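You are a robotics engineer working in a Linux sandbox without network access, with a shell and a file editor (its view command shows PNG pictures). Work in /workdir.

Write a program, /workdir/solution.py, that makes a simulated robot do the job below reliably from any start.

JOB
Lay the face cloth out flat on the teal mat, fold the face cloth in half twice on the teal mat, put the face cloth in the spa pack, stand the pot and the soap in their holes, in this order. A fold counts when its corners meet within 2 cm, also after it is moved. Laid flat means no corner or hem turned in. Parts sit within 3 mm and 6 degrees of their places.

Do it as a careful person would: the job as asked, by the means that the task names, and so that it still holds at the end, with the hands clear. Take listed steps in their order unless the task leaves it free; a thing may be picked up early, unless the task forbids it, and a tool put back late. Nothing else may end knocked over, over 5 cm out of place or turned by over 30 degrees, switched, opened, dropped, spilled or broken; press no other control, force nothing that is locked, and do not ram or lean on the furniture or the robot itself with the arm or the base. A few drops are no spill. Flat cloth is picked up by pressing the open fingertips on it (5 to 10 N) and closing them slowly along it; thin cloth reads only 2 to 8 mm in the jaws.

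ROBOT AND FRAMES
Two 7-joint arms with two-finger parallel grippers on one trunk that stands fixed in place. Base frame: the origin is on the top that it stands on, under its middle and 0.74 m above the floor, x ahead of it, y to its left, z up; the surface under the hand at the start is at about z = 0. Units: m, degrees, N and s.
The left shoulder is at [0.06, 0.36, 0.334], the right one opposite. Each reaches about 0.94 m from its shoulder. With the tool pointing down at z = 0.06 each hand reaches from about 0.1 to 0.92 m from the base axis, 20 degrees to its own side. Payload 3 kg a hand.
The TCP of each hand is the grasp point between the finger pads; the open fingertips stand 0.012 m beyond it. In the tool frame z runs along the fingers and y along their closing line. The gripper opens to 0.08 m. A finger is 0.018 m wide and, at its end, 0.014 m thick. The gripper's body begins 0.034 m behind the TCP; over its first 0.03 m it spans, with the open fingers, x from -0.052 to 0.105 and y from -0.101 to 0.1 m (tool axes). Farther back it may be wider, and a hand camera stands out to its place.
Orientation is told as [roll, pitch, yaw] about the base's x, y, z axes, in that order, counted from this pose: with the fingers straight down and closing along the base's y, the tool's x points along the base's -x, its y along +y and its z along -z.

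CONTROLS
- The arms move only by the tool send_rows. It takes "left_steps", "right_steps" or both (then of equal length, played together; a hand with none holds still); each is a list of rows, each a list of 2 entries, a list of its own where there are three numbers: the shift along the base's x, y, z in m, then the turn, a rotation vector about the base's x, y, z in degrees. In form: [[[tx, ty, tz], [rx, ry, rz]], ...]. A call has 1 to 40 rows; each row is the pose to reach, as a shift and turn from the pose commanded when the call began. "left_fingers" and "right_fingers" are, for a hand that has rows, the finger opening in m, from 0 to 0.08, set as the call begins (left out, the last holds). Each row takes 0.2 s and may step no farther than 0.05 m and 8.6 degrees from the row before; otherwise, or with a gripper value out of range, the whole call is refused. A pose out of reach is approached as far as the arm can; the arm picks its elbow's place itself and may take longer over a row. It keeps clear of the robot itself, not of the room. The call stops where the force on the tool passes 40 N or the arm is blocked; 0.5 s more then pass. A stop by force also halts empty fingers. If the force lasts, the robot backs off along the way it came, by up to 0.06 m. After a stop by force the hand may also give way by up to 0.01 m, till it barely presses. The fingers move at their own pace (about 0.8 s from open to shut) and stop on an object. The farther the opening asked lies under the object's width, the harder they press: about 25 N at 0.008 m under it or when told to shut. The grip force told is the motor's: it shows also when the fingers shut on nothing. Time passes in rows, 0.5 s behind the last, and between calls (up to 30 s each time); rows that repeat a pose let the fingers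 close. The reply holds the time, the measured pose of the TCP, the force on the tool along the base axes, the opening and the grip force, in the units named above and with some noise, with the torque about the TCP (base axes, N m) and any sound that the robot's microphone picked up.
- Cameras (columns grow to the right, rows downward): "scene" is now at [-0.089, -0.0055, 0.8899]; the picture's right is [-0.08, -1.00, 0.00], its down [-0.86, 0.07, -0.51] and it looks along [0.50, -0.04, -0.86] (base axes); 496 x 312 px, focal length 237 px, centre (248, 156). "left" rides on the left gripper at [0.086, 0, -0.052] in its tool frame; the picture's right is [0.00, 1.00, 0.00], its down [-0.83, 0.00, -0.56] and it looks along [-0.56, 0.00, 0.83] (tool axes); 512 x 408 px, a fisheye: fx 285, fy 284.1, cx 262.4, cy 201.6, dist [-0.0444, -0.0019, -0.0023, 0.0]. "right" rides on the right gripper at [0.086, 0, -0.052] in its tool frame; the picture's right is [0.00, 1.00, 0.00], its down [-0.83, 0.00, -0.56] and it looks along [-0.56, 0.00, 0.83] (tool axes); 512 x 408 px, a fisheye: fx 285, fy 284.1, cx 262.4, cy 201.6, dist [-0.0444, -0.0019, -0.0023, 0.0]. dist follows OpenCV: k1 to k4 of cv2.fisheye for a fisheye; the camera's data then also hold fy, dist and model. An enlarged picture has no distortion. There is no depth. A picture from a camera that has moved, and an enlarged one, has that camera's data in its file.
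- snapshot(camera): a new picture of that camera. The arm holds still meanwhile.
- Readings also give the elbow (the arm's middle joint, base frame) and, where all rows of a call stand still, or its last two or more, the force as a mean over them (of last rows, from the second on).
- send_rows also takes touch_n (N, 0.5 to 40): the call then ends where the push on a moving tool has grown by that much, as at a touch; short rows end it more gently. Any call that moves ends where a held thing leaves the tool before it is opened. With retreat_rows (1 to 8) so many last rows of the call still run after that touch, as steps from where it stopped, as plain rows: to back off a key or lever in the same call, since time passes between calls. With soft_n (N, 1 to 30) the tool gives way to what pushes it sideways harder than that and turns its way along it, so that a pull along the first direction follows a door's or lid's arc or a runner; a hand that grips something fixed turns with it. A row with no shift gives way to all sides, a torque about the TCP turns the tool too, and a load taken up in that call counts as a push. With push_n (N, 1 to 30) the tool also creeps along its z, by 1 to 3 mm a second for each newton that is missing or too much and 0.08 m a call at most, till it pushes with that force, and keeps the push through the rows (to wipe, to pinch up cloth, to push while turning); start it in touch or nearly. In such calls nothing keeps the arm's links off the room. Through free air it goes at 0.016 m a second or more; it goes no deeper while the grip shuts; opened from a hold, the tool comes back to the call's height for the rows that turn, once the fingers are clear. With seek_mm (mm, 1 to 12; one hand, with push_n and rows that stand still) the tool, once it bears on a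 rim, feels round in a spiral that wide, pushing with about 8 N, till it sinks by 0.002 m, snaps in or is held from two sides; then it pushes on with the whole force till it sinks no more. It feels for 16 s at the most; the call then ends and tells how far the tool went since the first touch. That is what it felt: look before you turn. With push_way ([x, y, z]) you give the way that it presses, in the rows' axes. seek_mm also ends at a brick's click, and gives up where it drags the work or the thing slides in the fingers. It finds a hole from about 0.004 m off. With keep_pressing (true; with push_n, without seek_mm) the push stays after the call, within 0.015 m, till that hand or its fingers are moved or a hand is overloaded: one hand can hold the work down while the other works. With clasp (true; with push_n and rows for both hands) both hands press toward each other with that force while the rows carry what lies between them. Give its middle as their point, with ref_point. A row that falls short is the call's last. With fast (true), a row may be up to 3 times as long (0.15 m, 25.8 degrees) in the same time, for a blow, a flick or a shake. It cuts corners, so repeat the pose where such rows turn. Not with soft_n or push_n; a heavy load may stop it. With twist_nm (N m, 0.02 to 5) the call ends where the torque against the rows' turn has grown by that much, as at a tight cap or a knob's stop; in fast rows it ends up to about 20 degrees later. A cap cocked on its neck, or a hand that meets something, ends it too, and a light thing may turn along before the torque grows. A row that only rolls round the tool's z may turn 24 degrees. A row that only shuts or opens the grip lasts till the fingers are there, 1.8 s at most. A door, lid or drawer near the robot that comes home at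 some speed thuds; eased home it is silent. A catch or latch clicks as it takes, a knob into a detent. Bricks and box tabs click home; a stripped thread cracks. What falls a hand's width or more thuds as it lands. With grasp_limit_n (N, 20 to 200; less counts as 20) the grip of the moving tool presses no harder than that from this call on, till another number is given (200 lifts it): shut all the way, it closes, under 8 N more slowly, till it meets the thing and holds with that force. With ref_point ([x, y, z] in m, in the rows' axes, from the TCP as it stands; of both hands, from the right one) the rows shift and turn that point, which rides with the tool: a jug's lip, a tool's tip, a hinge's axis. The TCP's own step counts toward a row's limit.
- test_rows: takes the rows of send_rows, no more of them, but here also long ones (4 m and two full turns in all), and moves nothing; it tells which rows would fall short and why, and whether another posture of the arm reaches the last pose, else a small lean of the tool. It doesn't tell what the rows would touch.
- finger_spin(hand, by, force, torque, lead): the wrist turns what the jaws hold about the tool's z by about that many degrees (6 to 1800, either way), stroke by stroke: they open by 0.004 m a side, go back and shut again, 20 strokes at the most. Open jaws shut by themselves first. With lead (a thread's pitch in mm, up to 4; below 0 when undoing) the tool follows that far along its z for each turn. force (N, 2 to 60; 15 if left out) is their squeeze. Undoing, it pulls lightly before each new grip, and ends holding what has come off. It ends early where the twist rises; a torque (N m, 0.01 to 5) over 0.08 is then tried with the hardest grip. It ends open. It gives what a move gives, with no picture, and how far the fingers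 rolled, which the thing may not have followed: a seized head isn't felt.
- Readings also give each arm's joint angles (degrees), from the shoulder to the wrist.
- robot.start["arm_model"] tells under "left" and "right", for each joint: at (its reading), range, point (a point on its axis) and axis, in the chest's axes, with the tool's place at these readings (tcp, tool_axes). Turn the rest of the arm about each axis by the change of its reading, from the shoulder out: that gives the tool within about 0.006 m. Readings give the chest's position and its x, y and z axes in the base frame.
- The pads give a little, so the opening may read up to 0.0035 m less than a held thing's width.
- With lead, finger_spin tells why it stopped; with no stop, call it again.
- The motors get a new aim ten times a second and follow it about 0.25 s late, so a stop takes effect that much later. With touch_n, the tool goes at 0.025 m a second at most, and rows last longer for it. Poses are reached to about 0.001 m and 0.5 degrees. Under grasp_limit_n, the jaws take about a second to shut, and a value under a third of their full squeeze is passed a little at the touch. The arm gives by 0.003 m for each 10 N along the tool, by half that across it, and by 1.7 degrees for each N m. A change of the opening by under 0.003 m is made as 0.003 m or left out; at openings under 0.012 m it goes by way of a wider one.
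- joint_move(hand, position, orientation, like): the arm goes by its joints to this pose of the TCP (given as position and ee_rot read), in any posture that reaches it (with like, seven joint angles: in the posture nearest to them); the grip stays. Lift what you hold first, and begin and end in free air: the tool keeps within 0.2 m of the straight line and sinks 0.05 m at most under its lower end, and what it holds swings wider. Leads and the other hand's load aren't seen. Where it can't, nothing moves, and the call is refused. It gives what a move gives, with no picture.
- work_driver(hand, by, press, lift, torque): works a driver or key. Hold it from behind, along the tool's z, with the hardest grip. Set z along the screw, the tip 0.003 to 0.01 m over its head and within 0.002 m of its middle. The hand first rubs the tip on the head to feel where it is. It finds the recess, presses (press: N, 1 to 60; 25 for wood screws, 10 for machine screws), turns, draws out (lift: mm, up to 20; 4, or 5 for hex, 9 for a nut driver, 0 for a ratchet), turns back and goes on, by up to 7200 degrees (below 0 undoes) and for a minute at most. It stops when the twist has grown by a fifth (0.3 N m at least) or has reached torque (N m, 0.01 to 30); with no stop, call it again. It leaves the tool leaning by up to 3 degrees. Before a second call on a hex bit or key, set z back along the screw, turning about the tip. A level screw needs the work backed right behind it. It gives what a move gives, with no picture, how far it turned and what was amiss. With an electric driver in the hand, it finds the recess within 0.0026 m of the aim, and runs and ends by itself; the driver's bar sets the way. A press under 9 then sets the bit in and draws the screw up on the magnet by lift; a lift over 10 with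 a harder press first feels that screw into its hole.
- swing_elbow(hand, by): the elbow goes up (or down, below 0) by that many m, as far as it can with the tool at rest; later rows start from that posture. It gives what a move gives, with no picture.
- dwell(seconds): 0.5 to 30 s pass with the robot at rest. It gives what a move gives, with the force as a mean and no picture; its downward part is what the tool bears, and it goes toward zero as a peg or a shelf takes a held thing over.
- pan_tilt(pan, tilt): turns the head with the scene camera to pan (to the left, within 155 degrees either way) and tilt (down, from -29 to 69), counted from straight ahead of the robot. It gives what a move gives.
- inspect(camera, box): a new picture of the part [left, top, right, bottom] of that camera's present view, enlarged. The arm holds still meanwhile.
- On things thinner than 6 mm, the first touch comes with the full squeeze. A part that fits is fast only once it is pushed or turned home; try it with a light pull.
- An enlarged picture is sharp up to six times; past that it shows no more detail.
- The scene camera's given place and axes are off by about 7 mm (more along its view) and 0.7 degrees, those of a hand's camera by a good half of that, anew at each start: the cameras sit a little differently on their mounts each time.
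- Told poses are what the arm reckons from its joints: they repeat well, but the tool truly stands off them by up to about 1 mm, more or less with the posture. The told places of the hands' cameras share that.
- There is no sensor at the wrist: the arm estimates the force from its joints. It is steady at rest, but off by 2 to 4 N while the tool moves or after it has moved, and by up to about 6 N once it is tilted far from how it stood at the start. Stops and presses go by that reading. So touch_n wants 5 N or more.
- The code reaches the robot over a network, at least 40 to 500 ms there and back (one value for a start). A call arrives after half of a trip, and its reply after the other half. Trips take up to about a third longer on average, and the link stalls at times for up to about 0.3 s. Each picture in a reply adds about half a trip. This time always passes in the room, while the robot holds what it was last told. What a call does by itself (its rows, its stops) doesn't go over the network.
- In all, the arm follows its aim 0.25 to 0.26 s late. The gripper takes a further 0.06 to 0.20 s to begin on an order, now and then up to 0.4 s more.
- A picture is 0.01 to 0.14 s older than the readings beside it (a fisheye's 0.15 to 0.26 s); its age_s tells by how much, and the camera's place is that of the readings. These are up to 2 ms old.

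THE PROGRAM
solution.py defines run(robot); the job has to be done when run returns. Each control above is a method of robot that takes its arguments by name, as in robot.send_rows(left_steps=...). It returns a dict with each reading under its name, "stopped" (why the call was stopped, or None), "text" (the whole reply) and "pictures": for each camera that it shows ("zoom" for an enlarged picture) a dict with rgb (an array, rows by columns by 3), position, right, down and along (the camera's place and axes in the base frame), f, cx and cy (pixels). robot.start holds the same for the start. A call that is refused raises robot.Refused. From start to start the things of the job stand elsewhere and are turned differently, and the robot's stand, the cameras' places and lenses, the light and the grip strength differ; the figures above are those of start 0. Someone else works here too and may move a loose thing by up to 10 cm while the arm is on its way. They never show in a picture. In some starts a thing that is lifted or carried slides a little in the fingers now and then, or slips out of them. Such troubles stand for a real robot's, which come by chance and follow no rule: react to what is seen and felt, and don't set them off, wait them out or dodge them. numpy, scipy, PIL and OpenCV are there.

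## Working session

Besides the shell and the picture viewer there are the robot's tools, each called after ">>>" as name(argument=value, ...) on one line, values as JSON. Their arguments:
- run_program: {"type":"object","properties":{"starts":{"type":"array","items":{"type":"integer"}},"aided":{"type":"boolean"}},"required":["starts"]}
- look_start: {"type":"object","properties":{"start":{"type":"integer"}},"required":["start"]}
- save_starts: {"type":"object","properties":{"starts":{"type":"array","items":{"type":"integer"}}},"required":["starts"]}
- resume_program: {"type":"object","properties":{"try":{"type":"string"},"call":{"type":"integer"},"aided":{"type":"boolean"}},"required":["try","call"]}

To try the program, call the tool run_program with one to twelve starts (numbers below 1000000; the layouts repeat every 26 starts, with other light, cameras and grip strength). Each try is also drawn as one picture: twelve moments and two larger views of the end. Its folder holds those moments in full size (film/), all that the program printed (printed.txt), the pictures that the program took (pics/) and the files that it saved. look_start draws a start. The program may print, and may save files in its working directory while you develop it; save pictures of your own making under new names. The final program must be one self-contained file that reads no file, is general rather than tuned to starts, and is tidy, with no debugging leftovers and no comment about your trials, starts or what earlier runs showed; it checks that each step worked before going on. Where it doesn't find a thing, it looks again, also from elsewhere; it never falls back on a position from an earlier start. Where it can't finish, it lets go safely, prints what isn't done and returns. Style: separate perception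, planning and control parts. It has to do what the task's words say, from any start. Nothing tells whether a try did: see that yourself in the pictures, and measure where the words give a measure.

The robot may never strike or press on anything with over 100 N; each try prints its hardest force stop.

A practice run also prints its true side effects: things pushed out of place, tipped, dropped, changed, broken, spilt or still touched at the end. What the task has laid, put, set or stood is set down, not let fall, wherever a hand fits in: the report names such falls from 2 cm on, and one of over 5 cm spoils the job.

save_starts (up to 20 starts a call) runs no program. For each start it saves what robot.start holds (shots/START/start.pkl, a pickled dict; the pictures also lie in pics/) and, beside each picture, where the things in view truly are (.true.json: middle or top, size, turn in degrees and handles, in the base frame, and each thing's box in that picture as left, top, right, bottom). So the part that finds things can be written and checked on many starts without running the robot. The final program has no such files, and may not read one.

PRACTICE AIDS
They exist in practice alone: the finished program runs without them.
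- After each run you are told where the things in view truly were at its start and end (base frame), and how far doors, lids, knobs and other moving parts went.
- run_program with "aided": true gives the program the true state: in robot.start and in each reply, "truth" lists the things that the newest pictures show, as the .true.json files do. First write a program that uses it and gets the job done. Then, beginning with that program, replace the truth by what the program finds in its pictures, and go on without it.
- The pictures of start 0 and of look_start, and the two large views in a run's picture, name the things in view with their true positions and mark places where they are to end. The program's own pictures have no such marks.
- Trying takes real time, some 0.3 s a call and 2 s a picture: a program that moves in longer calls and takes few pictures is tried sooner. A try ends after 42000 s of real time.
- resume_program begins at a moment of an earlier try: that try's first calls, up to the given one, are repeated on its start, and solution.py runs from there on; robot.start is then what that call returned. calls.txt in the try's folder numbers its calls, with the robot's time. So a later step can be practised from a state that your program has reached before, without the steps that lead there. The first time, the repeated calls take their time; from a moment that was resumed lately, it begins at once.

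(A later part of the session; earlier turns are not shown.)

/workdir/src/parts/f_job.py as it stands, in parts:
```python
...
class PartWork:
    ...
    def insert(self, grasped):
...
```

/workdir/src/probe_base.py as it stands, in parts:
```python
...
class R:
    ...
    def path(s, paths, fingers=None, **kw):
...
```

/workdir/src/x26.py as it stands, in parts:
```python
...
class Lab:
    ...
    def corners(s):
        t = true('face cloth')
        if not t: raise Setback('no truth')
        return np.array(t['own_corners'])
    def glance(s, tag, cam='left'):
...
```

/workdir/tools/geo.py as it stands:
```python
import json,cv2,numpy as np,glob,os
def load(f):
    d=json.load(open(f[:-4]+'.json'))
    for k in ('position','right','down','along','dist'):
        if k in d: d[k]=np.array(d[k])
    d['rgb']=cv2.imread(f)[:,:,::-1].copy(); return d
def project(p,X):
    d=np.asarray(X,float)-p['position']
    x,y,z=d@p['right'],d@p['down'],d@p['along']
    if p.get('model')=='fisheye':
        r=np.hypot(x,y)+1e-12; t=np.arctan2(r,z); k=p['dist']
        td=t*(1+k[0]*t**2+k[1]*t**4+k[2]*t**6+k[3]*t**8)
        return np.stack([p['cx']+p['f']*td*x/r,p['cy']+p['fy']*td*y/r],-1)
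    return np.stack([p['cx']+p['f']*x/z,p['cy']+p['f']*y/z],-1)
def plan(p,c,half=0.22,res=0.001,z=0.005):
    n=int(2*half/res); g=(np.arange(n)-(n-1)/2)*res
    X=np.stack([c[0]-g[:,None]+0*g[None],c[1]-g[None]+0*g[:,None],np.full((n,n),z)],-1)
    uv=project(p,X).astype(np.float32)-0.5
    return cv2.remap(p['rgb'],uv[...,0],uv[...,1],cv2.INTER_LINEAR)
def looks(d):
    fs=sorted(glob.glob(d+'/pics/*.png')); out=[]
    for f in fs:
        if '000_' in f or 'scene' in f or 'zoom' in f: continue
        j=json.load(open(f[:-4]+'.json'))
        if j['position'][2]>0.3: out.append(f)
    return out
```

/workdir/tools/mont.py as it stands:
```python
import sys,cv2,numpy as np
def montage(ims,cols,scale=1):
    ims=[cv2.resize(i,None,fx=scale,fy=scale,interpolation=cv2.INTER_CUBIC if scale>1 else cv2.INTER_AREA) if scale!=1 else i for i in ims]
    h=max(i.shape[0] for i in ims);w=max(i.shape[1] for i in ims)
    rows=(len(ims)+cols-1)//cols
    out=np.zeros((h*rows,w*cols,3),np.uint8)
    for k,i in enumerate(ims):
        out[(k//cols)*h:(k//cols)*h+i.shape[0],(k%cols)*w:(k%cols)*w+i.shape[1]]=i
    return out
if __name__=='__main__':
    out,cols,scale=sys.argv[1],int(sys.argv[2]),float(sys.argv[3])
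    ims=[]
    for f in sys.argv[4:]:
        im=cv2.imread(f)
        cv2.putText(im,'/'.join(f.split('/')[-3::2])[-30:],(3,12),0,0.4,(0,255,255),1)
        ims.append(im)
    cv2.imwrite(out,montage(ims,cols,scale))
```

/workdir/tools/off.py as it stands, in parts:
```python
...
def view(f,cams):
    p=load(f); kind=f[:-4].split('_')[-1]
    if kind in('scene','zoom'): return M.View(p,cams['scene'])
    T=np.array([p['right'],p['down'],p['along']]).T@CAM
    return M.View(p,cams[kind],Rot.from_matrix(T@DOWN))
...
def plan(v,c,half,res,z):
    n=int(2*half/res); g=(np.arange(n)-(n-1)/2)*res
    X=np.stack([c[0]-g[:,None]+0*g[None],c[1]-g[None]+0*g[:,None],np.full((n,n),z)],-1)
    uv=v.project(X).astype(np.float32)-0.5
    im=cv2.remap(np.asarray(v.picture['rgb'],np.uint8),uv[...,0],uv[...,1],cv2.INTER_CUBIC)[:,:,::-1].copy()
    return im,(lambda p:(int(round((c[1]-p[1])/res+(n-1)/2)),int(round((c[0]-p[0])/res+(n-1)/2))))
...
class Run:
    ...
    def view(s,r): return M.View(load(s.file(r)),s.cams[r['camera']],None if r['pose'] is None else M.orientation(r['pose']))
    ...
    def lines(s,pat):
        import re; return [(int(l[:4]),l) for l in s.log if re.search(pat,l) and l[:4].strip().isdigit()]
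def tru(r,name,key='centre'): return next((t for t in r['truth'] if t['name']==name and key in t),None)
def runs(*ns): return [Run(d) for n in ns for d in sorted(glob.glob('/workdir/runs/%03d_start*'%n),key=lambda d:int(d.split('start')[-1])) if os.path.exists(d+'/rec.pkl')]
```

View /workdir/view/m.png

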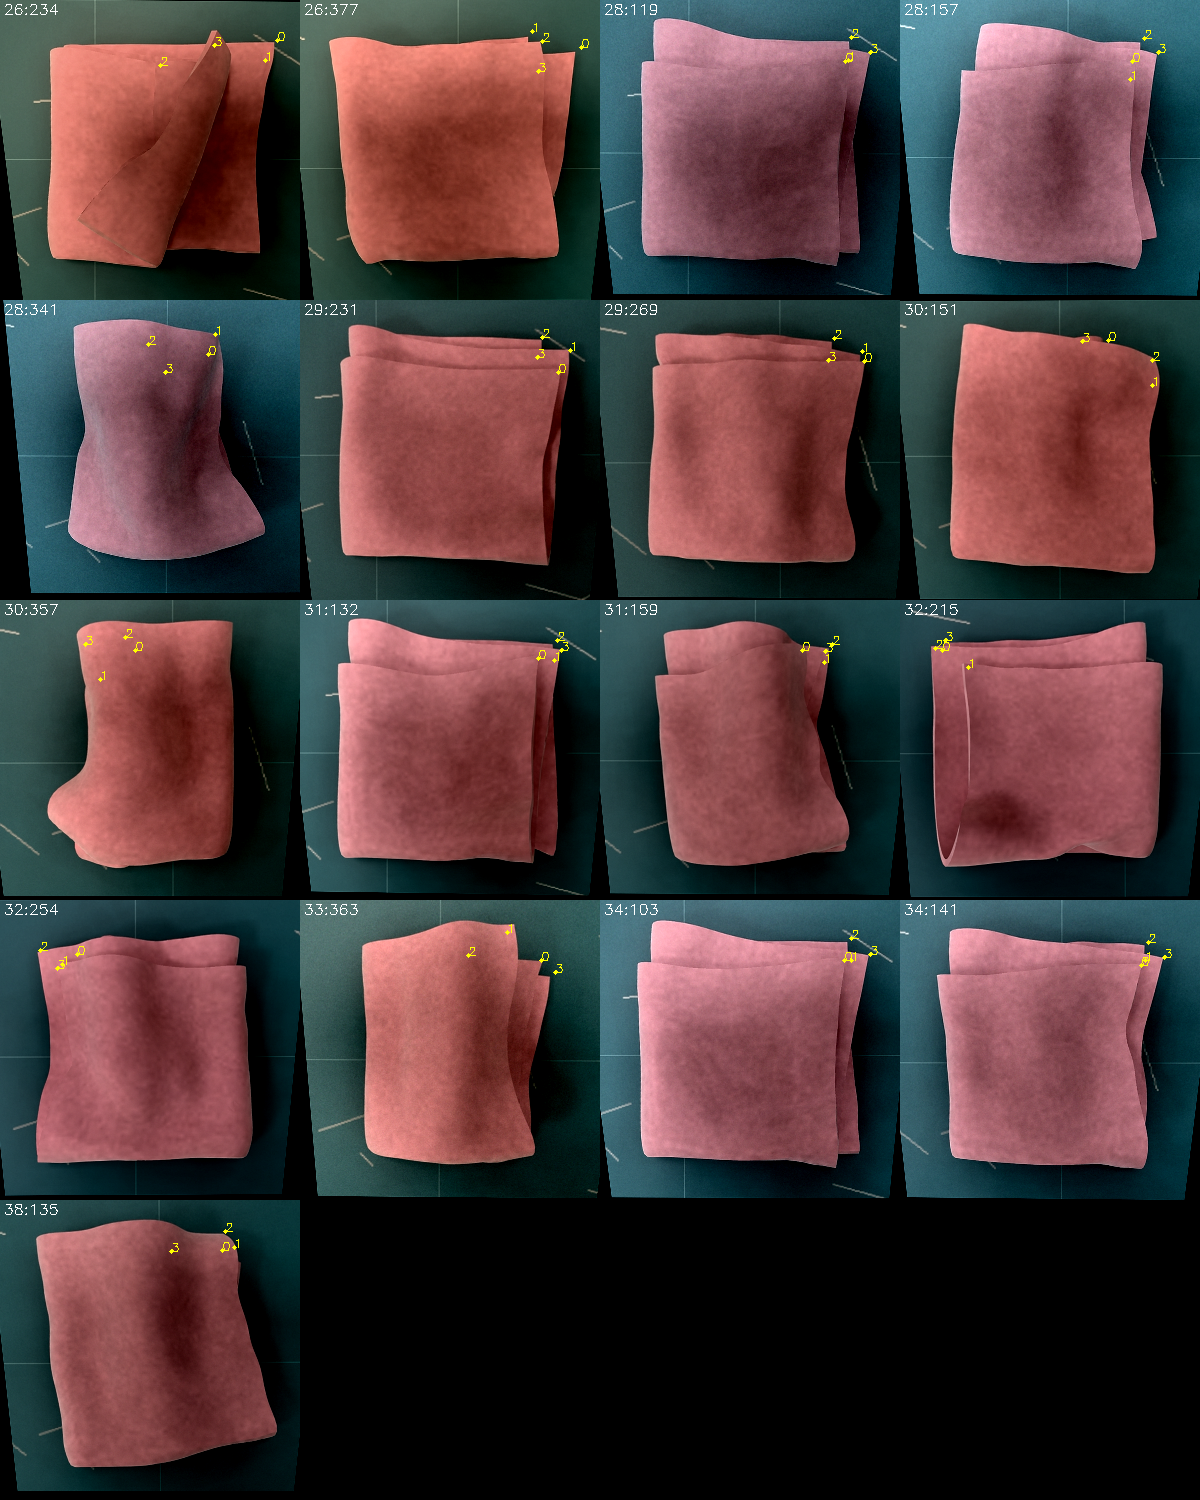

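```bash
cd /workdir; cat src/p6.py; grep -h "RES" runs/011_start*/printed.txt | cut -c1-200 | head -40; cat lab/sim.py | head -60
```

```text
VAR=[ # kind, over, w, end
 ('A',0.012,0.03,'back'),('A',0.012,0.03,'high'),('A',0.005,0.03,'mid'),('A',0.005,0.04,'back'),
 ('A',-0.003,0.035,'mid'),('A',-0.003,0.025,'mid'),('A',0.002,0.022,'high'),('B',0.010,0.03,'mid'),
 ('B',0.004,0.04,'mid'),('C',0.012,0.03,'mid'),('D',0.012,0.03,'mid'),('A',-0.008,0.045,'back')]
def pairk(c,sep,th,z,dy):
    e=unit(th); return (*(np.array(c)+e*sep/2),z,th-180+dy),(*(np.array(c)-e*sep/2),z,th-dy)
def pinch_var(r,a,b,cen,V):
    kind,over,w,_=V
    a=a[:2];b=b[:2]
    if a[1]<b[1]: a,b=b,a
    e=(a-b)/np.linalg.norm(a-b); n=np.array([e[1],-e[0]])
    if n@(cen[:2]-a)<0: n=-n
    th=ang(e); s=np.sign(n[0])
    if kind=='A': side,inn,dy=0.014,over+w/2,0
    if kind=='B': side,inn,dy=0.008+w/2,over,90
    if kind=='C': side=inn=(over+w/2)*0.707+0.004; dy=-45*s
    if kind=='D': side=inn=0.022; dy=45*s
    pl=a-e*side+n*inn; pr=b+e*side+n*inn
    sep=np.linalg.norm(pl-pr); m=(pl+pr)/2
    go(r,[pairk(m,sep,th,z,dy) for z in(0.07,0.035,0.017)],fingers={'left':w,'right':w})
    pinch(r,['left','right'])
    return m,sep,th,n,dy,inn
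def sides(c): return np.round([np.linalg.norm(c[i,:2]-c[(i+1)%4,:2]) for i in range(4)],3)
def run(robot):
    quiet()
    import time,os; T0=time.time(); st=int(os.getcwd().split('start')[-1])
    r=R(robot); V=VAR[STARTS.index(st)]; print('VAR',V)
    yc,c,t=first(robot,r,st)
    for k in range(2):
        i,j=[(0,1),(2,3)][k]
        m,sep,th,n,dy,inn=pinch_var(r,c[i],c[j],np.array(t['centre']),V)
        d=-1 if n[0]>0 else 1
        P=lambda x,z: pairk((x,yc),sep,90,z,dy)
        xe=0.5+d*(0.15-inn-0.012)
        go(r,[pairk(m,sep,th,0.06,dy),pairk(m+n*0.15,sep,th,0.25,dy),P(xe-d*0.31,0.33)]); r.show('up'); rep(r,'hang'); robot.snapshot(camera='right')
        L=[P(xe-d*0.30,0.29),P(xe-d*0.05,0.065)]
        L+={'back':[P(xe+d*0.012,0.048),P(xe+d*0.008,0.036),P(xe-d*0.008,0.022)],'high':[P(xe,0.052)],'mid':[P(xe,0.048),P(xe,0.034)]}[V[3]]
        go(r,L,step=0.035); r.show('laid'); rep(r,'held'); robot.snapshot(camera='right')
        go(r,[L[-1]],fingers={'left':0.05,'right':0.05}); robot.snapshot(camera='right')
        c,t=look(r,yc,'lay%d'%(k+2)); print('RES lay',V,t['lies_open'],t['top_z'],sides(c))
    m,sep,th,n,dy,inn=pinch_var(r,c[0],c[1],np.array(t['centre']),V)
    tgt=(c[2][:2]+c[3][:2])/2; e=tgt-n*(inn+0.02)
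    L=[pairk(m+(e-m)*f,sep,th,z,dy) for f,z in[(0.03,0.04),(0.25,0.09),(0.5,0.11),(0.75,0.09),(0.95,0.055),(1,0.04)]]
    go(r,L,step=0.025); r.show('folded'); rep(r,'held'); print('target',c[2],c[3])
    robot.snapshot(camera='right')
    go(r,[L[-1]],fingers={'left':0.05,'right':0.05}); robot.snapshot(camera='right')
    c,t=look(r,yc,'fold1'); print('RES fold',V,t['lies_open'],t['top_z'],np.round(c[0]-c[3],3),np.round(c[1]-c[2],3))
    # fold 2: right end onto left end
    cen=np.array(t['centre'][:2]); R_=(c[1,:2]+c[2,:2])/2; L_=(c[0,:2]+c[3,:2])/2
    n=(L_-R_)/np.linalg.norm(L_-R_); q=np.array([n[1],-n[0]])
    off=q*((cen-R_)@q)
    over,w=[(0.012,0.04),(0.004,0.04),(-0.004,0.045),(0.012,0.055)][STARTS.index(st)%4]
    inn=over+w/2; p=R_+off+n*inn; yaw=ang(n)-90
    via(r,{'left':[(0.45,0.3,0.29,-60)]})
    via(r,{'right':[(*p,z,yaw) for z in(0.08,0.04,0.022)]},fingers={'right':w}); pinch(r,['right'])
    e=L_+off-n*(inn+0.02)
    L=[(*(p+(e-p)*f),z,yaw) for f,z in[(0.03,0.045),(0.25,0.095),(0.5,0.115),(0.75,0.10),(0.95,0.065),(1,0.05)]]
    via(r,{'right':L[:3]},step=0.025); r.show('mid'); zoom(r,'mid')
    via(r,{'right':L[3:]},step=0.025); r.show('folded2'); zoom(r,'held')
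    via(r,{'right':[L[-1]]},fingers={'right':0.06})
    via(r,{'right':[here(r,'right',0.06)]})
    c,t=look(r,yc,'fold2'); print('RES fold2',over,w,t['lies_open'],t['top_z'],np.round(c-c.mean(0),3).tolist())
    print('real',time.time()-T0)
STARTS=[2,28,54,80,5,31,57,83,12,38,11,37]
"""My own stand-in for the cloth and two grippers, for trying fold ideas."""
import sys,time,numpy as np,mujoco,cv2
sys.path.insert(0,'/workdir/tools')
from off import M
H=('left','right')
DEF=dict(n=(11,11),mass=0.04,edge='true',young=3e4,thick=0.002,mu=0.6,mat=0.8,pad=1.5,shear=0.5,bend=0.0,dt=0.002,solref=0.004,damp=0.0005,eq=0.004,stiff=0,simp='.99 .999 .001',solver='Newton')
def xml(P):
    nx,ny=P['n']; hands=''; act=''
    for h in H:
        hands+=f'''<body name="{h}" gravcomp="1"><inertial pos="0 0 0" mass="1" diaginertia=".01 .01 .01"/>
        <joint name="{h}0" type="slide" axis="1 0 0" damping="160"/><joint name="{h}1" type="slide" axis="0 1 0" damping="160"/><joint name="{h}2" type="slide" axis="0 0 1" damping="120"/>
        <joint name="{h}3" axis="0 0 1" damping="1.2"/><joint name="{h}4" axis="0 1 0" damping="1.2"/><joint name="{h}5" axis="1 0 0" damping="1.2"/>
        <geom type="box" size=".05 .1 .015" pos="0 0 .049" contype="2" conaffinity="1"/>'''
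        for s,f in((1,'a'),(-1,'b')):
            hands+=f'''<body gravcomp="1"><inertial pos="0 0 0" mass=".1" diaginertia="1e-4 1e-4 1e-4"/><joint name="{h}{f}" type="slide" axis="0 {s} 0" damping="30" armature="0.5"/>
            <geom type="box" size=".009 .007 .023" pos="0 {s*.007} .011" contype="2" conaffinity="1" friction="{P['pad']}" solref="{P['solref']} 1" solimp="{P['simp']}" condim="3"/></body>'''
        hands+='</body>'
        for i,k in enumerate((6600,6600,3300,34,34,34)): act+=f'<position joint="{h}{i}" kp="{k}"/>'
        act+=f'<position joint="{h}a" kp="6000" forcerange="-25 25"/><position joint="{h}b" kp="6000" forcerange="-25 25"/>'
    xs,ys=np.linspace(-.15,.15,nx),np.linspace(-.15,.15,ny); I=lambda i,j:i*ny+j; bodies=''; m=P['mass']/nx/ny
    for i in range(nx):
        for j in range(ny):
            bodies+=f'<body name="v{I(i,j)}" pos="{xs[i]} {ys[j]} 0"><inertial pos="0 0 0" mass="{m}" diaginertia="1e-8 1e-8 1e-8"/>'+''.join(f'<joint type="slide" axis="{a}" damping="{P["damp"]}"/>' for a in('1 0 0','0 1 0','0 0 1'))+f'<site name="s{I(i,j)}"/><geom size=".003" mass="0" contype="0" conaffinity="4" friction="{P["mat"]}" solref="{P["solref"]} 1" solimp="{P["simp"]}"/></body>'
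    el=[]
    for i in range(nx-1):
        for j in range(ny-1):
            a,b,c,d=I(i,j),I(i+1,j),I(i+1,j+1),I(i,j+1)
            el+=[a,b,c,a,c,d] if not P.get('alt') or (i+j)%2 else [a,b,d,b,c,d]
    ten=''; eq=''; T=lambda a,b,k='',name='':f'<spatial {name} {k}><site site="s{a}"/><site site="s{b}"/></spatial>'
    if P['edge']=='warp':
        for i in range(nx):
            for j in range(ny):
                for di,dj in((1,0),(0,1)):
                    if i+di<nx and j+dj<ny:
                        nm=f't{i}_{j}_{di}'; ten+=T(I(i,j),I(i+di,j+dj),name=f'name="{nm}"'); eq+=f'<tendon tendon1="{nm}" solref="{P["eq"]} 1"/>'
                if i+1<nx and j+1<ny and P['shear']: ten+=T(I(i,j),I(i+1,j+1),f'stiffness="{P["shear"]}"')+(T(I(i+1,j),I(i,j+1),f'stiffness="{P["shear"]}"') if not P.get('one') else '')
    elif P['edge']=='true': eq=f'<flex flex="cloth" solref="{P["eq"]} 1"/>'
    elif P['edge']=='vert': eq=f'<flexvert flex="cloth" solref="{P["eq"]} 1"/>'
    if P['bend']:
        for i in range(nx):
            for j in range(ny):
                for di,dj in((2,0),(0,2)):
                    if i+di<nx and j+dj<ny: ten+=T(I(i,j),I(i+di,j+dj),f'stiffness="{P["bend"]}"')
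    ela=f'<elasticity young="{P["young"]}" poisson="0" thickness="{P["thick"]}" elastic2d="{P.get("e2d","bend")}" damping="{P.get("edamp",0)}"/>' if P['young'] else ''
    return f'''<mujoco><size memory="200M"/><option timestep="{P['dt']}" integrator="{P.get('integ','implicitfast')}" solver="{P.get('solver','CG')}" cone="{P.get('cone','elliptic')}" impratio="{P.get('imp',10)}" tolerance="1e-6" iterations="{P.get('it',60)}" jacobian="sparse"/>
    <worldbody><geom type="plane" size="2 2 .1" friction="{P['mat']}" solref="{P['solref']} 1" solimp="{P['simp']}" contype="4" conaffinity="2"/>{hands}{bodies}</worldbody>
    <deformable><flex name="cloth" dim="2" radius=".003" body="{' '.join(f'v{k}' for k in range(nx*ny))}" vertex="{'0 0 0 '*(nx*ny)}" element="{' '.join(map(str,el))}">
    <contact selfcollide="{P.get('self','auto')}" internal="false" condim="3" friction="{P['mu']}" solref="{P['solref']} 1" solimp="{P['simp']}" contype="1" conaffinity="1"/>{ela}</flex></deformable>
    <tendon>{ten}</tendon><equality>{eq}<joint joint1="lefta" joint2="leftb"/><joint joint1="righta" joint2="rightb"/></equality><actuator>{act}</actuator></mujoco>'''
class Sim:
    def __init__(s,**k):
        s.P=dict(DEF,**k); s.m=mujoco.MjModel.from_xml_string(xml(s.P)); s.d=mujoco.MjData(s.m); s.n=s.P['n']; s.rest=s.m.body_pos[7:].copy(); s.frames=[]
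        s.aim={'left':M.pose((.5,.5),.3,0),'right':M.pose((.5,-.5),.3,0)}; s.open={h:.08 for h in H}; s.want=dict(s.open); s.place((.5,0))
        for h in H: s.jump({h:s.aim[h]})
    def place(s,c,yaw=0,noise=0,rng=None):
        q=s.rest.copy(); q[:,:2]=M.Frame(np.array(c),yaw).world(q[:,:2]); q[:,2]=.003
        if noise: q[:,:2]+=rng.normal(0,noise,q[:,:2].shape)
        s.d.qpos[16:]=(q-s.rest).ravel(); s.d.qvel[:]=0
    @property
    def V(s): return (s.rest+s.d.qpos[16:].reshape(-1,3)).reshape(*s.n,3)
```

```bash
cd /workdir; for r in 008 011 012 013; do echo == $r; grep -h "RES fold\|RES f" runs/${r}_start*/printed.txt | grep -v "RES first" | cut -c1-170 | head -26; done
```

```text
== 008
== 011
== 012
== 013
```

```bash
cd /workdir; cat lab/t1.py | head -60; sed -n 60,120p lab/sim.py | cut -c1-220
```

```text
from sim import *
from multiprocessing import Pool
def job(a):
    t=time.time(); s=Sim(**eval('dict(%s)'%a)); s.wait(.1)
    w=fold1(s,show=True); s.snap(a[:55]); o='%s\n   %s %s'%(a,list(map(float,w)),rep1(s))
    if min(w)>0: w=fold2(s,show=True); s.snap('square'); o+='\n   %s %s'%(list(map(float,w)),rep2(s))
    print(o,'real %.0f'%(time.time()-t),flush=True); return (s.frames+[np.full_like(s.frames[0],255)]*7)[:7]
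if __name__=='__main__':
    F=Pool(2).map(job,sys.argv[1:],1); sheet([f for fs in F for f in fs],7)
    def V(s): return (s.rest+s.d.qpos[16:].reshape(-1,3)).reshape(*s.n,3)
    def corners(s): V=s.V; return np.array([V[0,0],V[-1,0],V[-1,-1],V[0,-1]])
    def q(s,p): return np.array([*p[:3],*np.radians(p[3:])])
    def jump(s,way,opening=None):
        for h,p in way.items():
            o=8*H.index(h); s.aim[h]=np.array(p,float)
            if opening is not None: s.open[h]=s.want[h]=opening
            s.d.qpos[o:o+6]=s.q(p); s.d.qpos[o+6:o+8]=s.open[h]/2; s.d.qvel[o:o+8]=0
    def pose(s,h): o=8*H.index(h); q=s.d.qpos[o:o+6]; return np.array([*q[:3],*np.degrees(q[3:])])
    def where(s,hs): return {h:s.aim[h].copy() for h in hs}
    def width(s,h): o=8*H.index(h); return s.d.qpos[o+6]+s.d.qpos[o+7]
    def force(s,h): return (s.pose(h)[2]-s.aim[h][2])*3300
    def tick(s,t=.02,speed=.1):
        for h in H:
            o=8*H.index(h); s.open[h]+=np.clip(s.want[h]-s.open[h],-speed*t,speed*t)
            s.d.ctrl[o:o+6]=s.q(s.aim[h]); s.d.ctrl[o+6:o+8]=s.open[h]/2
        mujoco.mj_step(s.m,s.d,int(round(t/s.P['dt'])))
    def wait(s,t):
        for _ in range(int(round(t/.02))): s.tick()
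    def move(s,path,step=.04,rest=.5):
        for way in M.interpolate([s.where(path[0]),*path],step,8):
            a=s.where(way)
            for k in range(1,11):
                for h in way: s.aim[h]=a[h]+(way[h]-a[h])*k/10
                s.tick()
        s.wait(rest)
    def press(s,hs,push,until):
        while not until():
            for h in hs: s.aim[h][2]-=np.clip((push-s.force(h))*.004,-.03,.03)*.02
            s.tick(speed=s.P.get('close',.06))
    def pinch(s,grip,opening,push=8):
        s.jump(M.at_height(grip,s.V[...,2].max()+.017),opening); hs=list(grip); t0=s.d.time
        s.press(hs,push,lambda:all(s.force(h)>.8*push for h in hs) or s.d.time>t0+3)
        for h in hs: s.want[h]=-.008
        V=s.V.reshape(-1,3)
        for h in hs:
            p=s.pose(h); l=M.Frame(p[:2],p[3]).local(V[:,:2]); s.d.xfrc_applied[7:,2]+=((abs(l[:,0])<.035)&(abs(l[:,1])<opening/2-.002))*s.P['mass']/len(V)*9.81*s.P.get('lift',4)
        t0=s.d.time; s.press(hs,push,lambda:s.d.time>t0+.2); s.d.xfrc_applied[:]=0
        t0=s.d.time; s.press(hs,0*push+push,lambda:s.d.time>t0+(opening+.008)/s.P.get('close',.06)+.1)
        return [round(s.width(h)*1000,1) for h in hs]
    def let_go(s,hs,opening=.05,up=.05):
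        for h in hs: s.want[h]=opening
        s.wait(opening/.1+.3); s.move([{h:p+(0,0,up,0,0,0) for h,p in s.where(hs).items()}],.04,.2)
        s.jump({h:M.pose((.5,.5 if h=='left' else -.5),.3,0) for h in hs})
    def save(s): return (s.d.qpos.copy(),{h:p.copy() for h,p in s.aim.items()},dict(s.open),dict(s.want))
    def load(s,st):
        mujoco.mj_resetData(s.m,s.d); s.d.qpos[:]=st[0]; s.aim={h:p.copy() for h,p in st[1].items()}; s.open,s.want=dict(st[2]),dict(st[3])
    def snap(s,label='',c=(.5,0)):
        """top view, view along x (y-z) and view along y (x-z)"""
        V=s.V; S=900; im=np.full((560,330,3),255,np.uint8); nx,ny=s.n
        prj=[lambda p:(165-(p[1]-c[1])*S,160-(p[0]-c[0])*S),lambda p:(165-(p[1]-c[1])*S,430-p[2]*S),lambda p:(165+(p[0]-c[0])*S,550-p[2]*S)]
        L=lambda f,a,b,col,w=1:cv2.line(im,tuple(int(x*16) for x in f(a)),tuple(int(x*16) for x in f(b)),col,w,cv2.LINE_AA,4)
        for k,f in enumerate(prj):
            segs=[((i,j),(i+di,j+dj)) for i in range(nx) for j in range(ny) for di,dj in((1,0),(0,1)) if i+di<nx and j+dj<ny]
            for a,b in sorted(segs,key=lambda e:V[e[0]][2]+V[e[1]][2]):
                hem=(a[0]==b[0] and a[0] in(0,nx-1)) or (a[1]==b[1] and a[1] in(0,ny-1)); base=np.array((200,60,0) if a[0]+b[0]<nx-1 else (0,60,220))
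                if hem or k==0: L(f,V[a],V[b],tuple((base if hem else 255-(255-base)*.35).tolist()))
            for h in H:
                p=s.pose(h); R=M.orientation(p)
                if p[2]<.25:
                    for sg in(1,-1):
```

```bash
cd /workdir; grep -l "RES fold" runs/*/printed.txt | cut -d/ -f2 | cut -d_ -f1 | uniq -c; for r in 015 016 017 018 019; do echo == $r; grep -h "RES fold\|RES f1\|RES h" runs/${r}_start*/printed.txt | cut -c1-190 | head -24; done; sed -n 1,40p src/p7.py | cut -c1-220
```

```text
== 015
== 016
== 017
== 018
== 019
STARTS=[2,28,54,80,5,31,57,83,12,38,11,37]
def run(robot):
    quiet()
    import time,os; T0=time.time(); st=int(os.getcwd().split('start')[-1]); k=STARTS.index(st)
    r=R(robot)
    yc,c,t=flat(robot,r,st,[0.065,0.08,0.095][k%3])
    # fold 1 by the middle, laid toward -x (spine near, hems far)
    w=[0.035,0.045][k%2]; zr=[0.028,0.045][k//2%2]
    a=(c[0,:2]+c[3,:2])/2; b=(c[1,:2]+c[2,:2])/2; e=(a-b)/np.linalg.norm(a-b); th=ang(e)
    pl=a-e*0.018; pr=b+e*0.018; sep=np.linalg.norm(pl-pr); m=(pl+pr)/2
    down(r,{'left':(*pl,th-180),'right':(*pr,th)},z=0.016,fingers={'left':w,'right':w}); pinch(r,['left','right'])
    xe=0.44
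    go(r,[pair(m,sep,th,0.10),pair(m,sep,th,0.17),pair((xe+0.19,yc),sep,90,0.175)],step=0.03); rep(r,'hang'); robot.snapshot(camera='right')
    go(r,[pair((xe+0.16,yc),sep,90,0.15),pair((xe+0.03,yc),sep,90,zr+0.015),pair((xe,yc),sep,90,zr)],step=0.025); rep(r,'held'); robot.snapshot(camera='right')
    go(r,[pair((xe,yc),sep,90,zr)],fingers={'left':0.05,'right':0.05})
    c,t=look(r,yc,'fold1'); print('RES fold1',w,zr,t['lies_open'],t['top_z'],np.round(c[0]-c[3],3),np.round(c[1]-c[2],3))
    # fold 2 by the middle, laid toward +y
    w=[0.045,0.06,0.06][k%3]; zr=[0.035,0.05][k%2]; roll=[0,0,25][k//4]
    cen=np.array(t['centre'][:2]); L_=(c[0,:2]+c[3,:2])/2; R_=(c[1,:2]+c[2,:2])/2
    n=(L_-R_)/np.linalg.norm(L_-R_); q=np.array([n[1],-n[0]]); mid=(L_+R_)/2
    p=mid+q*((cen-mid)@q+[0.0,0.0,0.025][k%3]); yaw=ang(n)-90
    via(r,{'right':[(0.5,-0.4,0.29,20)]})
    down(r,{'left':(*p,yaw)},z=0.016,fingers={'left':w}); pinch(r,['left'])
    ye=yc+0.06; x=p[0]
    via(r,{'left':[(*p,0.10,yaw),(*p,0.17,yaw),(x,ye-0.19,0.18,0)]},step=0.03); zoom(r,'hang'); robot.snapshot(camera='left')
    E=(x,ye,zr+roll*0.0008,0,0,-roll)
    via(r,{'left':[(x,ye-0.16,0.15,0),(x,ye-0.03,zr+0.015+roll*0.0008,0,0,-roll),E]},step=0.025); r.show('laid'); zoom(r,'held'); robot.snapshot(camera='left')
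    via(r,{'left':[E]},fingers={'left':0.06})
    via(r,{'left':[here(r,'left',0.08)]})
    c,t=look(r,yc,'fold2'); print('RES fold2',w,zr,roll,t['lies_open'],t['top_z'],spread(c))
    # transfer by the spine
    over,w=[(-0.005,0.05),(0.01,0.05),(-0.005,0.07),(0.01,0.065)][k%4]
    cen=np.array(t['centre'][:2]); p=cen+[0,0.071-over-w/2]
    via(r,{'right':[(0.5,-0.4,0.29,20)]})
    down(r,{'left':(*p,0)},z=0.014,zs=0.06,fingers={'left':w}); robot.snapshot(camera='left'); pinch(r,['left']); robot.snapshot(camera='left')
    via(r,{'left':[(*p,0.06,0),(*(p-[0,0.08]),0.15,0),(*(p-[0,0.10]),0.22,0)]},step=0.03); r.show('up'); zoom(r,'hang'); robot.snapshot(camera='left')
    B=thing(robot.start,'spa pack','top'); b=np.array(B['top'][:2]); yaw=B['yaw']%180-90; n=unit(yaw+90)
    e=b+n*0.045
    via(r,{'left':[(*(b-n*0.085),0.22,yaw),(*(b-n*0.085),0.165,yaw)]})
    E=(*e,0.05,yaw)
```

```bash
cd /workdir; ls runs/008_start2 runs/011_start2 runs/012_start2 2>/dev/null | head -30; for r in 008 011 012 013 015; do echo == $r; cat runs/${r}_start*/log.txt 2>/dev/null | grep "RES" | grep -v "RES first\|RES lay\|RES flat" | cut -c1-190 | head -24; done
```

```text
runs/008_start2:
calls.txt
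film
film.png
log.txt
pics
printed.txt
solution.py

runs/011_start2:
calls.txt
film
film.png
log.txt
pics
printed.txt
solution.py

runs/012_start2:
calls.txt
film
film.png
log.txt
pics
printed.txt
solution.py
== 008
== 011
== 012
== 013
RES fold ('D', 0.012, 0.03, 'mid') 0.36 0.053 [-0.112  0.077  0.   ] [-0.048 -0.016  0.   ]
RES fold2 -0.004 0.045 0.29 0.056 [[-0.093, 0.068, -0.004], [0.038, -0.034, -0.002], [0.033, -0.025, 0.01], [0.023, -0.008, -0.004]]
RES fold ('B', 0.004, 0.04, 'mid') 0.55 0.02 [ 0.043 -0.009  0.003] [ 0.05  -0.001  0.   ]
RES fold2 0.012 0.04 0.31 0.039 [[0.022, -0.01, -0.004], [0.019, 0.016, -0.004], [-0.02, -0.004, 0.013], [-0.021, -0.002, -0.004]]
RES fold ('A', 0.012, 0.03, 'back') 0.54 0.021 [ 0.01  -0.011  0.01 ] [-0.005  0.01   0.006]
RES fold2 0.012 0.04 0.25 0.049 [[0.003, 0.015, -0.013], [-0.004, -0.016, 0.022], [0.009, -0.024, 0.015], [-0.007, 0.026, -0.023]]
RES fold ('A', 0.012, 0.03, 'high') 0.52 0.021 [ 0.029 -0.006  0.004] [ 0.016 -0.001  0.002]
RES fold2 0.004 0.04 0.3 0.034 [[0.015, -0.01, -0.004], [0.008, 0.032, -0.003], [-0.005, -0.018, 0.012], [-0.016, -0.004, -0.004]]
RES fold ('A', -0.003, 0.025, 'mid') 0.9 0.023 [-0.297 -0.006  0.   ] [-0.233 -0.002  0.004]
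RES fold2 0.004 0.04 0.46 0.051 [[-0.15, 0.065, -0.008], [0.002, -0.059, 0.011], [0.007, -0.083, 0.005], [0.142, 0.077, -0.008]]
RES fold ('A', -0.008, 0.045, 'back') 0.48 0.025 [ 0.101 -0.001  0.006] [-0.073 -0.009  0.013]
RES fold2 0.012 0.055 0.27 0.051 [[0.064, -0.013, -0.007], [-0.032, 0.027, -0.006], [0.007, -0.001, 0.03], [-0.04, -0.013, -0.018]]
RES fold ('C', 0.012, 0.03, 'mid') 0.37 0.034 [-0.225  0.062  0.008] [ 0.036 -0.142 -0.018]
RES fold2 0.004 0.04 0.27 0.06 [[-0.041, 0.092, -0.008], [-0.037, -0.106, -0.012], [-0.049, 0.03, 0.03], [0.126, -0.016, -0.01]]
RES fold ('A', -0.003, 0.035, 'mid') 0.53 0.02 [0.017 0.002 0.014] [0.016 0.004 0.01 ]
RES fold2 0.012 0.04 0.35 0.051 [[0.002, 0.053, -0.002], [-0.018, 0.015, 0.032], [0.03, -0.119, -0.015], [-0.014, 0.052, -0.016]]
RES fold ('A', 0.005, 0.03, 'mid') 0.48 0.067 [-0.005  0.229 -0.015] [-0.249 -0.036  0.057]
RES fold2 -0.004 0.045 0.34 0.068 [[-0.062, 0.154, -0.014], [-0.022, -0.088, 0.023], [0.121, 0.014, -0.003], [-0.037, -0.079, -0.007]]
RES fold ('A', 0.002, 0.022, 'high') 0.81 0.023 [-0.22  -0.035 -0.002] [-0.162 -0.029  0.   ]
RES fold2 -0.004 0.045 0.42 0.044 [[-0.131, 0.039, -0.008], [0.024, -0.049, 0.005], [0.022, -0.074, 0.01], [0.085, 0.084, -0.006]]
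RES fold ('A', 0.005, 0.04, 'back') 0.52 0.021 [ 0.022 -0.007  0.008] [ 0.003 -0.006  0.005]
RES fold2 0.012 0.055 0.23 0.054 [[0.011, 0.003, -0.017], [0.002, 0.002, 0.024], [-0.0, -0.016, 0.019], [-0.011, 0.011, -0.026]]
RES fold ('B', 0.01, 0.03, 'mid') 0.43 0.046 [ 0.055 -0.205  0.006] [-0.262  0.078  0.004]
RES fold2 0.012 0.055 0.3 0.049 [[-0.003, -0.066, -0.002], [-0.084, 0.017, 0.012], [0.051, -0.066, -0.006], [0.034, 0.114, -0.006]]
== 015
RES fold1 0.035 0.045 0.55 0.032 [-0.01   0.003  0.002] [-0.017  0.004  0.   ]
RES fold2 0.06 0.035 25 0.3 0.036 ('rel', [[-5, -8], [-8, -10], [11, -9], [2, 26]], 'max', np.float64(0.038))
RES pack -0.005 0.07 0.28 0.045 ('rel', [[0, -6], [-7, -10], [7, -12], [2, 30]], 'max', np.float64(0.042)) off [0.003 0.028]
RES fold1 0.035 0.028 0.54 0.018 [-0.007  0.007  0.003] [-0.01   0.006 -0.005]
RES fold2 0.06 0.035 25 0.29 0.039 ('rel', [[0, -3], [-6, -9], [8, -8], [-4, 21]], 'max', np.float64(0.031))
RES pack -0.005 0.05 0.28 0.039 ('rel', [[2, -6], [-2, -10], [19, 6], [-20, 10]], 'max', np.float64(0.039)) off [-0.003 -0.003]
RES fold1 0.035 0.028 0.54 0.02 [-0.01   0.006  0.001] [-0.013  0.006  0.   ]
RES fold2 0.045 0.035 0 0.29 0.039 ('rel', [[-5, -6], [-6, -8], [10, -10], [1, 23]], 'max', np.float64(0.034))
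RES pack -0.005 0.05 0.29 0.048 ('rel', [[-12, -19], [-3, 2], [21, 10], [-5, 6]], 'max', np.float64(0.044)) off [-0.001  0.004]
RES fold1 0.045 0.028 0.54 0.019 [-0.009  0.004  0.   ] [-0.012  0.001 -0.003]
RES fold2 0.06 0.05 0 0.28 0.042 ('rel', [[-6, -13], [-6, -16], [14, -11], [-3, 40]], 'max', np.float64(0.056))
RES pack 0.01 0.05 0.28 0.042 ('rel', [[1, -10], [-8, -16], [12, -7], [-5, 34]], 'max', np.float64(0.05)) off [0.    0.014]
RES fold1 0.045 0.028 0.54 0.018 [-0.008  0.007 -0.002] [-0.013  0.006 -0.005]
RES fold2 0.06 0.05 0 0.31 0.038 ('rel', [[1, -8], [-13, -18], [10, -12], [1, 37]], 'max', np.float64(0.057))
RES pack 0.01 0.05 0.27 0.058 ('rel', [[-18, -10], [-1, 4], [26, 11], [-7, -6]], 'max', np.float64(0.049)) off [-0.003 -0.001]
RES fold1 0.045 0.045 0.54 0.018 [-0.008  0.005 -0.001] [-0.01   0.006 -0.004]
RES fold2 0.06 0.05 25 0.29 0.04 ('rel', [[4, -5], [-6, -15], [13, -4], [-10, 23]], 'max', np.float64(0.038))
RES pack 0.01 0.065 0.26 0.054 ('rel', [[5, -9], [-7, -16], [13, 3], [-11, 24]], 'max', np.float64(0.04)) off [-0.004  0.028]
RES fold1 0.045 0.028 0.54 0.018 [-0.007  0.005  0.   ] [-0.012  0.002  0.   ]
RES fold2 0.045 0.05 25 0.29 0.037 ('rel', [[-4, -6], [-5, -13], [13, -8], [-3, 26]], 'max', np.float64(0.039))
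RES pack 0.01 0.05 0.29 0.038 ('rel', [[-2, -10], [-7, -9], [13, -3], [-5, 21]], 'max', np.float64(0.031)) off [-0.004  0.015]
RES fold1 0.035 0.028 0.54 0.018 [-0.006  0.005  0.   ] [-0.015  0.002 -0.003]
RES fold2 0.06 0.035 0 0.3 0.04 ('rel', [[-3, -4], [-7, -14], [15, -11], [-5, 28]], 'max', np.float64(0.044))
RES pack -0.005 0.05 0.29 0.048 ('rel', [[-4, 3], [-10, -12], [10, -13], [4, 21]], 'max', np.float64(0.036)) off [-0.003  0.01 ]
```

```bash
cd /workdir; cat > tools/strips.py <<'E'
"""strips.py RUN [n0 n1]: hem corners of the strips, enlarged, with the true corners."""
import sys,re; sys.path.insert(0,'/workdir/tools')
from off import *
ims=[]
for R in runs(int(sys.argv[1])):
    for n,l in R.lines('RES fold1'):
        rs=[r for r in R.rec if r['n']>n and r['control']=='inspect'][:2]
        for r,side in zip(rs,(1,-1)):
            t=tru(r,'face cloth')
            if not t or r['n']>n+2: continue
            c=np.array(t['own_corners']); q=c[np.argsort(-side*c[:,1])[:2]]; q=q[np.argsort(q[:,2])]
            im,px=plan(R.view(r),q[:,:2].mean(0)-(0.018,side*0.018),0.04,0.0004,0.006)
            im=np.clip((im.astype(float)-40)*1.35,0,255).astype(np.uint8)
            for p in q: cv2.circle(im,px(p),2,(0,255,255),-1); cv2.putText(im,'%d'%(p[2]*1000),px(p),0,0.4,(0,255,255),1)
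            cv2.putText(im,'%d:%d'%(R.start,n),(3,194),0,0.5,(255,255,255),1); ims.append(im)
a,b=(int(sys.argv[2]),int(sys.argv[3])) if len(sys.argv)>3 else (0,48)
print(len(ims)); ims=ims[a:b]; k=8
ims+=[np.zeros_like(ims[0])]*(-len(ims)%k)
cv2.imwrite('/workdir/view/m.png',np.vstack([np.hstack(ims[i:i+k]) for i in range(0,len(ims),k)]))
E
python3 tools/strips.py 22; grep -h "RES fold1\|VAR" runs/022_start*/log.txt | cut -c1-200 | head -70
```

```text
48
 109  194.0 VAR tilt 0
 116  205.3 RES fold1 size [308, 163] area 0.506 ledge x+ 0 y- 0 y+ 4 w [147, 153] TRUE open 0.54 top 18 c0-c3 [-11, 4, 2] c1-c2 [-12, 1, -4]
  80  162.2 VAR tilt 35
  87  173.4 RES fold1 size [312, 163] area 0.514 ledge x+ 0 y- 0 y+ 7 w [151, 151] TRUE open 0.54 top 19 c0-c3 [-12, 7, -3] c1-c2 [-13, 6, 0]
  78  134.6 VAR tilt 35
  85  145.0 RES fold1 size [308, 160] area 0.494 ledge x+ 0 y- 0 y+ 4 w [147, 150] TRUE open 0.53 top 17 c0-c3 [4, 3, -5] c1-c2 [-7, 2, -3]
 194  335.3 VAR tilt 55
 201  346.8 RES fold1 size [309, 154] area 0.478 ledge x+ 0 y- 5 y+ 0 w [146, 140] TRUE open 0.52 top 36 c0-c3 [1, 302, -4] c1-c2 [-3, 299, 1]
 299  518.8 VAR tilt 0
 306  528.9 RES fold1 size [310, 155] area 0.489 ledge x+ 0 y- 7 y+ 0 w [150, 148] TRUE open 0.52 top 18 c0-c3 [15, 6, 3] c1-c2 [9, 6, 6]
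  76  149.0 VAR tilt 0
  83  161.0 RES fold1 size [311, 163] area 0.509 ledge x+ 0 y- 0 y+ 6 w [148, 152] TRUE open 0.53 top 19 c0-c3 [-9, 6, -1] c1-c2 [-16, 4, 0]
 207  416.6 VAR tilt 35
 214  430.0 RES fold1 size [312, 151] area 0.483 ledge x+ 0 y- 0 y+ 6 w [140, 146] TRUE open 0.52 top 29 c0-c3 [0, -302, 5] c1-c2 [-2, -301, -1]
 308  624.8 VAR tilt 55
  78  139.2 VAR tilt 55
  85  151.0 RES fold1 size [310, 163] area 0.512 ledge x+ 0 y- 0 y+ 6 w [150, 151] TRUE open 0.54 top 17 c0-c3 [-10, 2, -3] c1-c2 [-10, 2, -3]
 180  318.7 VAR tilt 0
 187  329.4 RES fold1 size [311, 156] area 0.494 ledge x+ 6 y- 0 y+ 10 w [148, 149] TRUE open 0.53 top 17 c0-c3 [11, -9, 5] c1-c2 [10, -8, 1]
  94  225.1 VAR tilt 0
 101  238.2 RES fold1 size [307, 163] area 0.503 ledge x+ 0 y- 0 y+ 5 w [149, 150] TRUE open 0.53 top 18 c0-c3 [-11, 3, -2] c1-c2 [-14, 0, 0]
 249  577.4 VAR tilt 35
 256  590.3 RES fold1 size [315, 151] area 0.484 ledge x+ 0 y- 0 y+ 6 w [142, 147] TRUE open 0.52 top 30 c0-c3 [1, -303, -1] c1-c2 [-5, -302, 0]
  89  174.2 VAR tilt 35
  96  185.7 RES fold1 size [307, 165] area 0.510 ledge x+ 0 y- 0 y+ 7 w [149, 153] TRUE open 0.55 top 18 c0-c3 [-7, 4, -5] c1-c2 [-11, 3, -1]
 256  499.7 VAR tilt 55
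 263  512.0 RES fold1 size [305, 158] area 0.486 ledge x+ 0 y- 0 y+ 7 w [145, 147] TRUE open 0.52 top 32 c0-c3 [4, -5, 4] c1-c2 [6, -3, 4]
  84  142.5 VAR tilt 55
  91  154.6 RES fold1 size [304, 161] area 0.502 ledge x+ 0 y- 0 y+ 4 w [149, 145] TRUE open 0.54 top 29 c0-c3 [-8, 3, -4] c1-c2 [-10, 1, -1]
 210  375.0 VAR tilt 0
 217  386.2 RES fold1 size [307, 155] area 0.492 ledge x+ 0 y- 8 y+ 0 w [150, 150] TRUE open 0.52 top 19 c0-c3 [12, 6, 6] c1-c2 [10, 6, 4]
 368  670.2 VAR tilt 35
 375  681.7 RES fold1 size [310, 151] area 0.477 ledge x+ 5 y- 7 y+ 0 w [137, 141] TRUE open 0.51 top 32 c0-c3 [-1, 303, -11] c1-c2 [-4, 302, 0]
  72  151.0 VAR tilt 0
  79  162.4 RES fold1 size [308, 158] area 0.482 ledge x+ 0 y- 5 y+ 0 w [137, 145] TRUE open 0.51 top 35 c0-c3 [1, -302, 3] c1-c2 [1, -298, 7]
 248  501.6 VAR tilt 35
 255  514.1 RES fold1 size [307, 155] area 0.491 ledge x+ 0 y- 4 y+ 4 w [149, 148] TRUE open 0.52 top 20 c0-c3 [0, 303, -5] c1-c2 [-4, 300, -2]
 214  380.6 VAR tilt 55
 221  392.6 RES fold1 size [302, 159] area 0.493 ledge x+ 0 y- 0 y+ 4 w [148, 145] TRUE open 0.53 top 31 c0-c3 [-6, -1, -6] c1-c2 [-8, -2, -7]
  68  107.8 VAR tilt 55
  75  119.3 RES fold1 size [310, 161] area 0.501 ledge x+ 0 y- 0 y+ 6 w [145, 150] TRUE open 0.53 top 29 c0-c3 [-8, 3, -4] c1-c2 [-10, 0, -1]
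 211  354.4 VAR tilt 0
 218  365.1 RES fold1 size [309, 161] area 0.497 ledge x+ 0 y- 4 y+ 8 w [146, 148] TRUE open 0.53 top 37 c0-c3 [3, 302, 0] c1-c2 [0, 300, -2]
 322  547.5 VAR tilt 35
 329  559.6 RES fold1 size [314, 159] area 0.489 ledge x+ 0 y- 10 y+ 0 w [147, 143] TRUE open 0.52 top 29 c0-c3 [0, -301, 0] c1-c2 [-2, -300, 2]
 115  210.0 VAR tilt 0
 122  220.5 RES fold1 size [307, 153] area 0.488 ledge x+ 0 y- 0 y+ 6 w [148, 150] TRUE open 0.52 top 18 c0-c3 [16, -5, 0] c1-c2 [13, -3, 2]
 282  516.8 VAR tilt 35
 289  528.1 RES fold1 size [311, 151] area 0.474 ledge x+ 0 y- 0 y+ 8 w [140, 144] TRUE open 0.52 top 36 c0-c3 [1, -301, -1] c1-c2 [-2, -300, 0]
```

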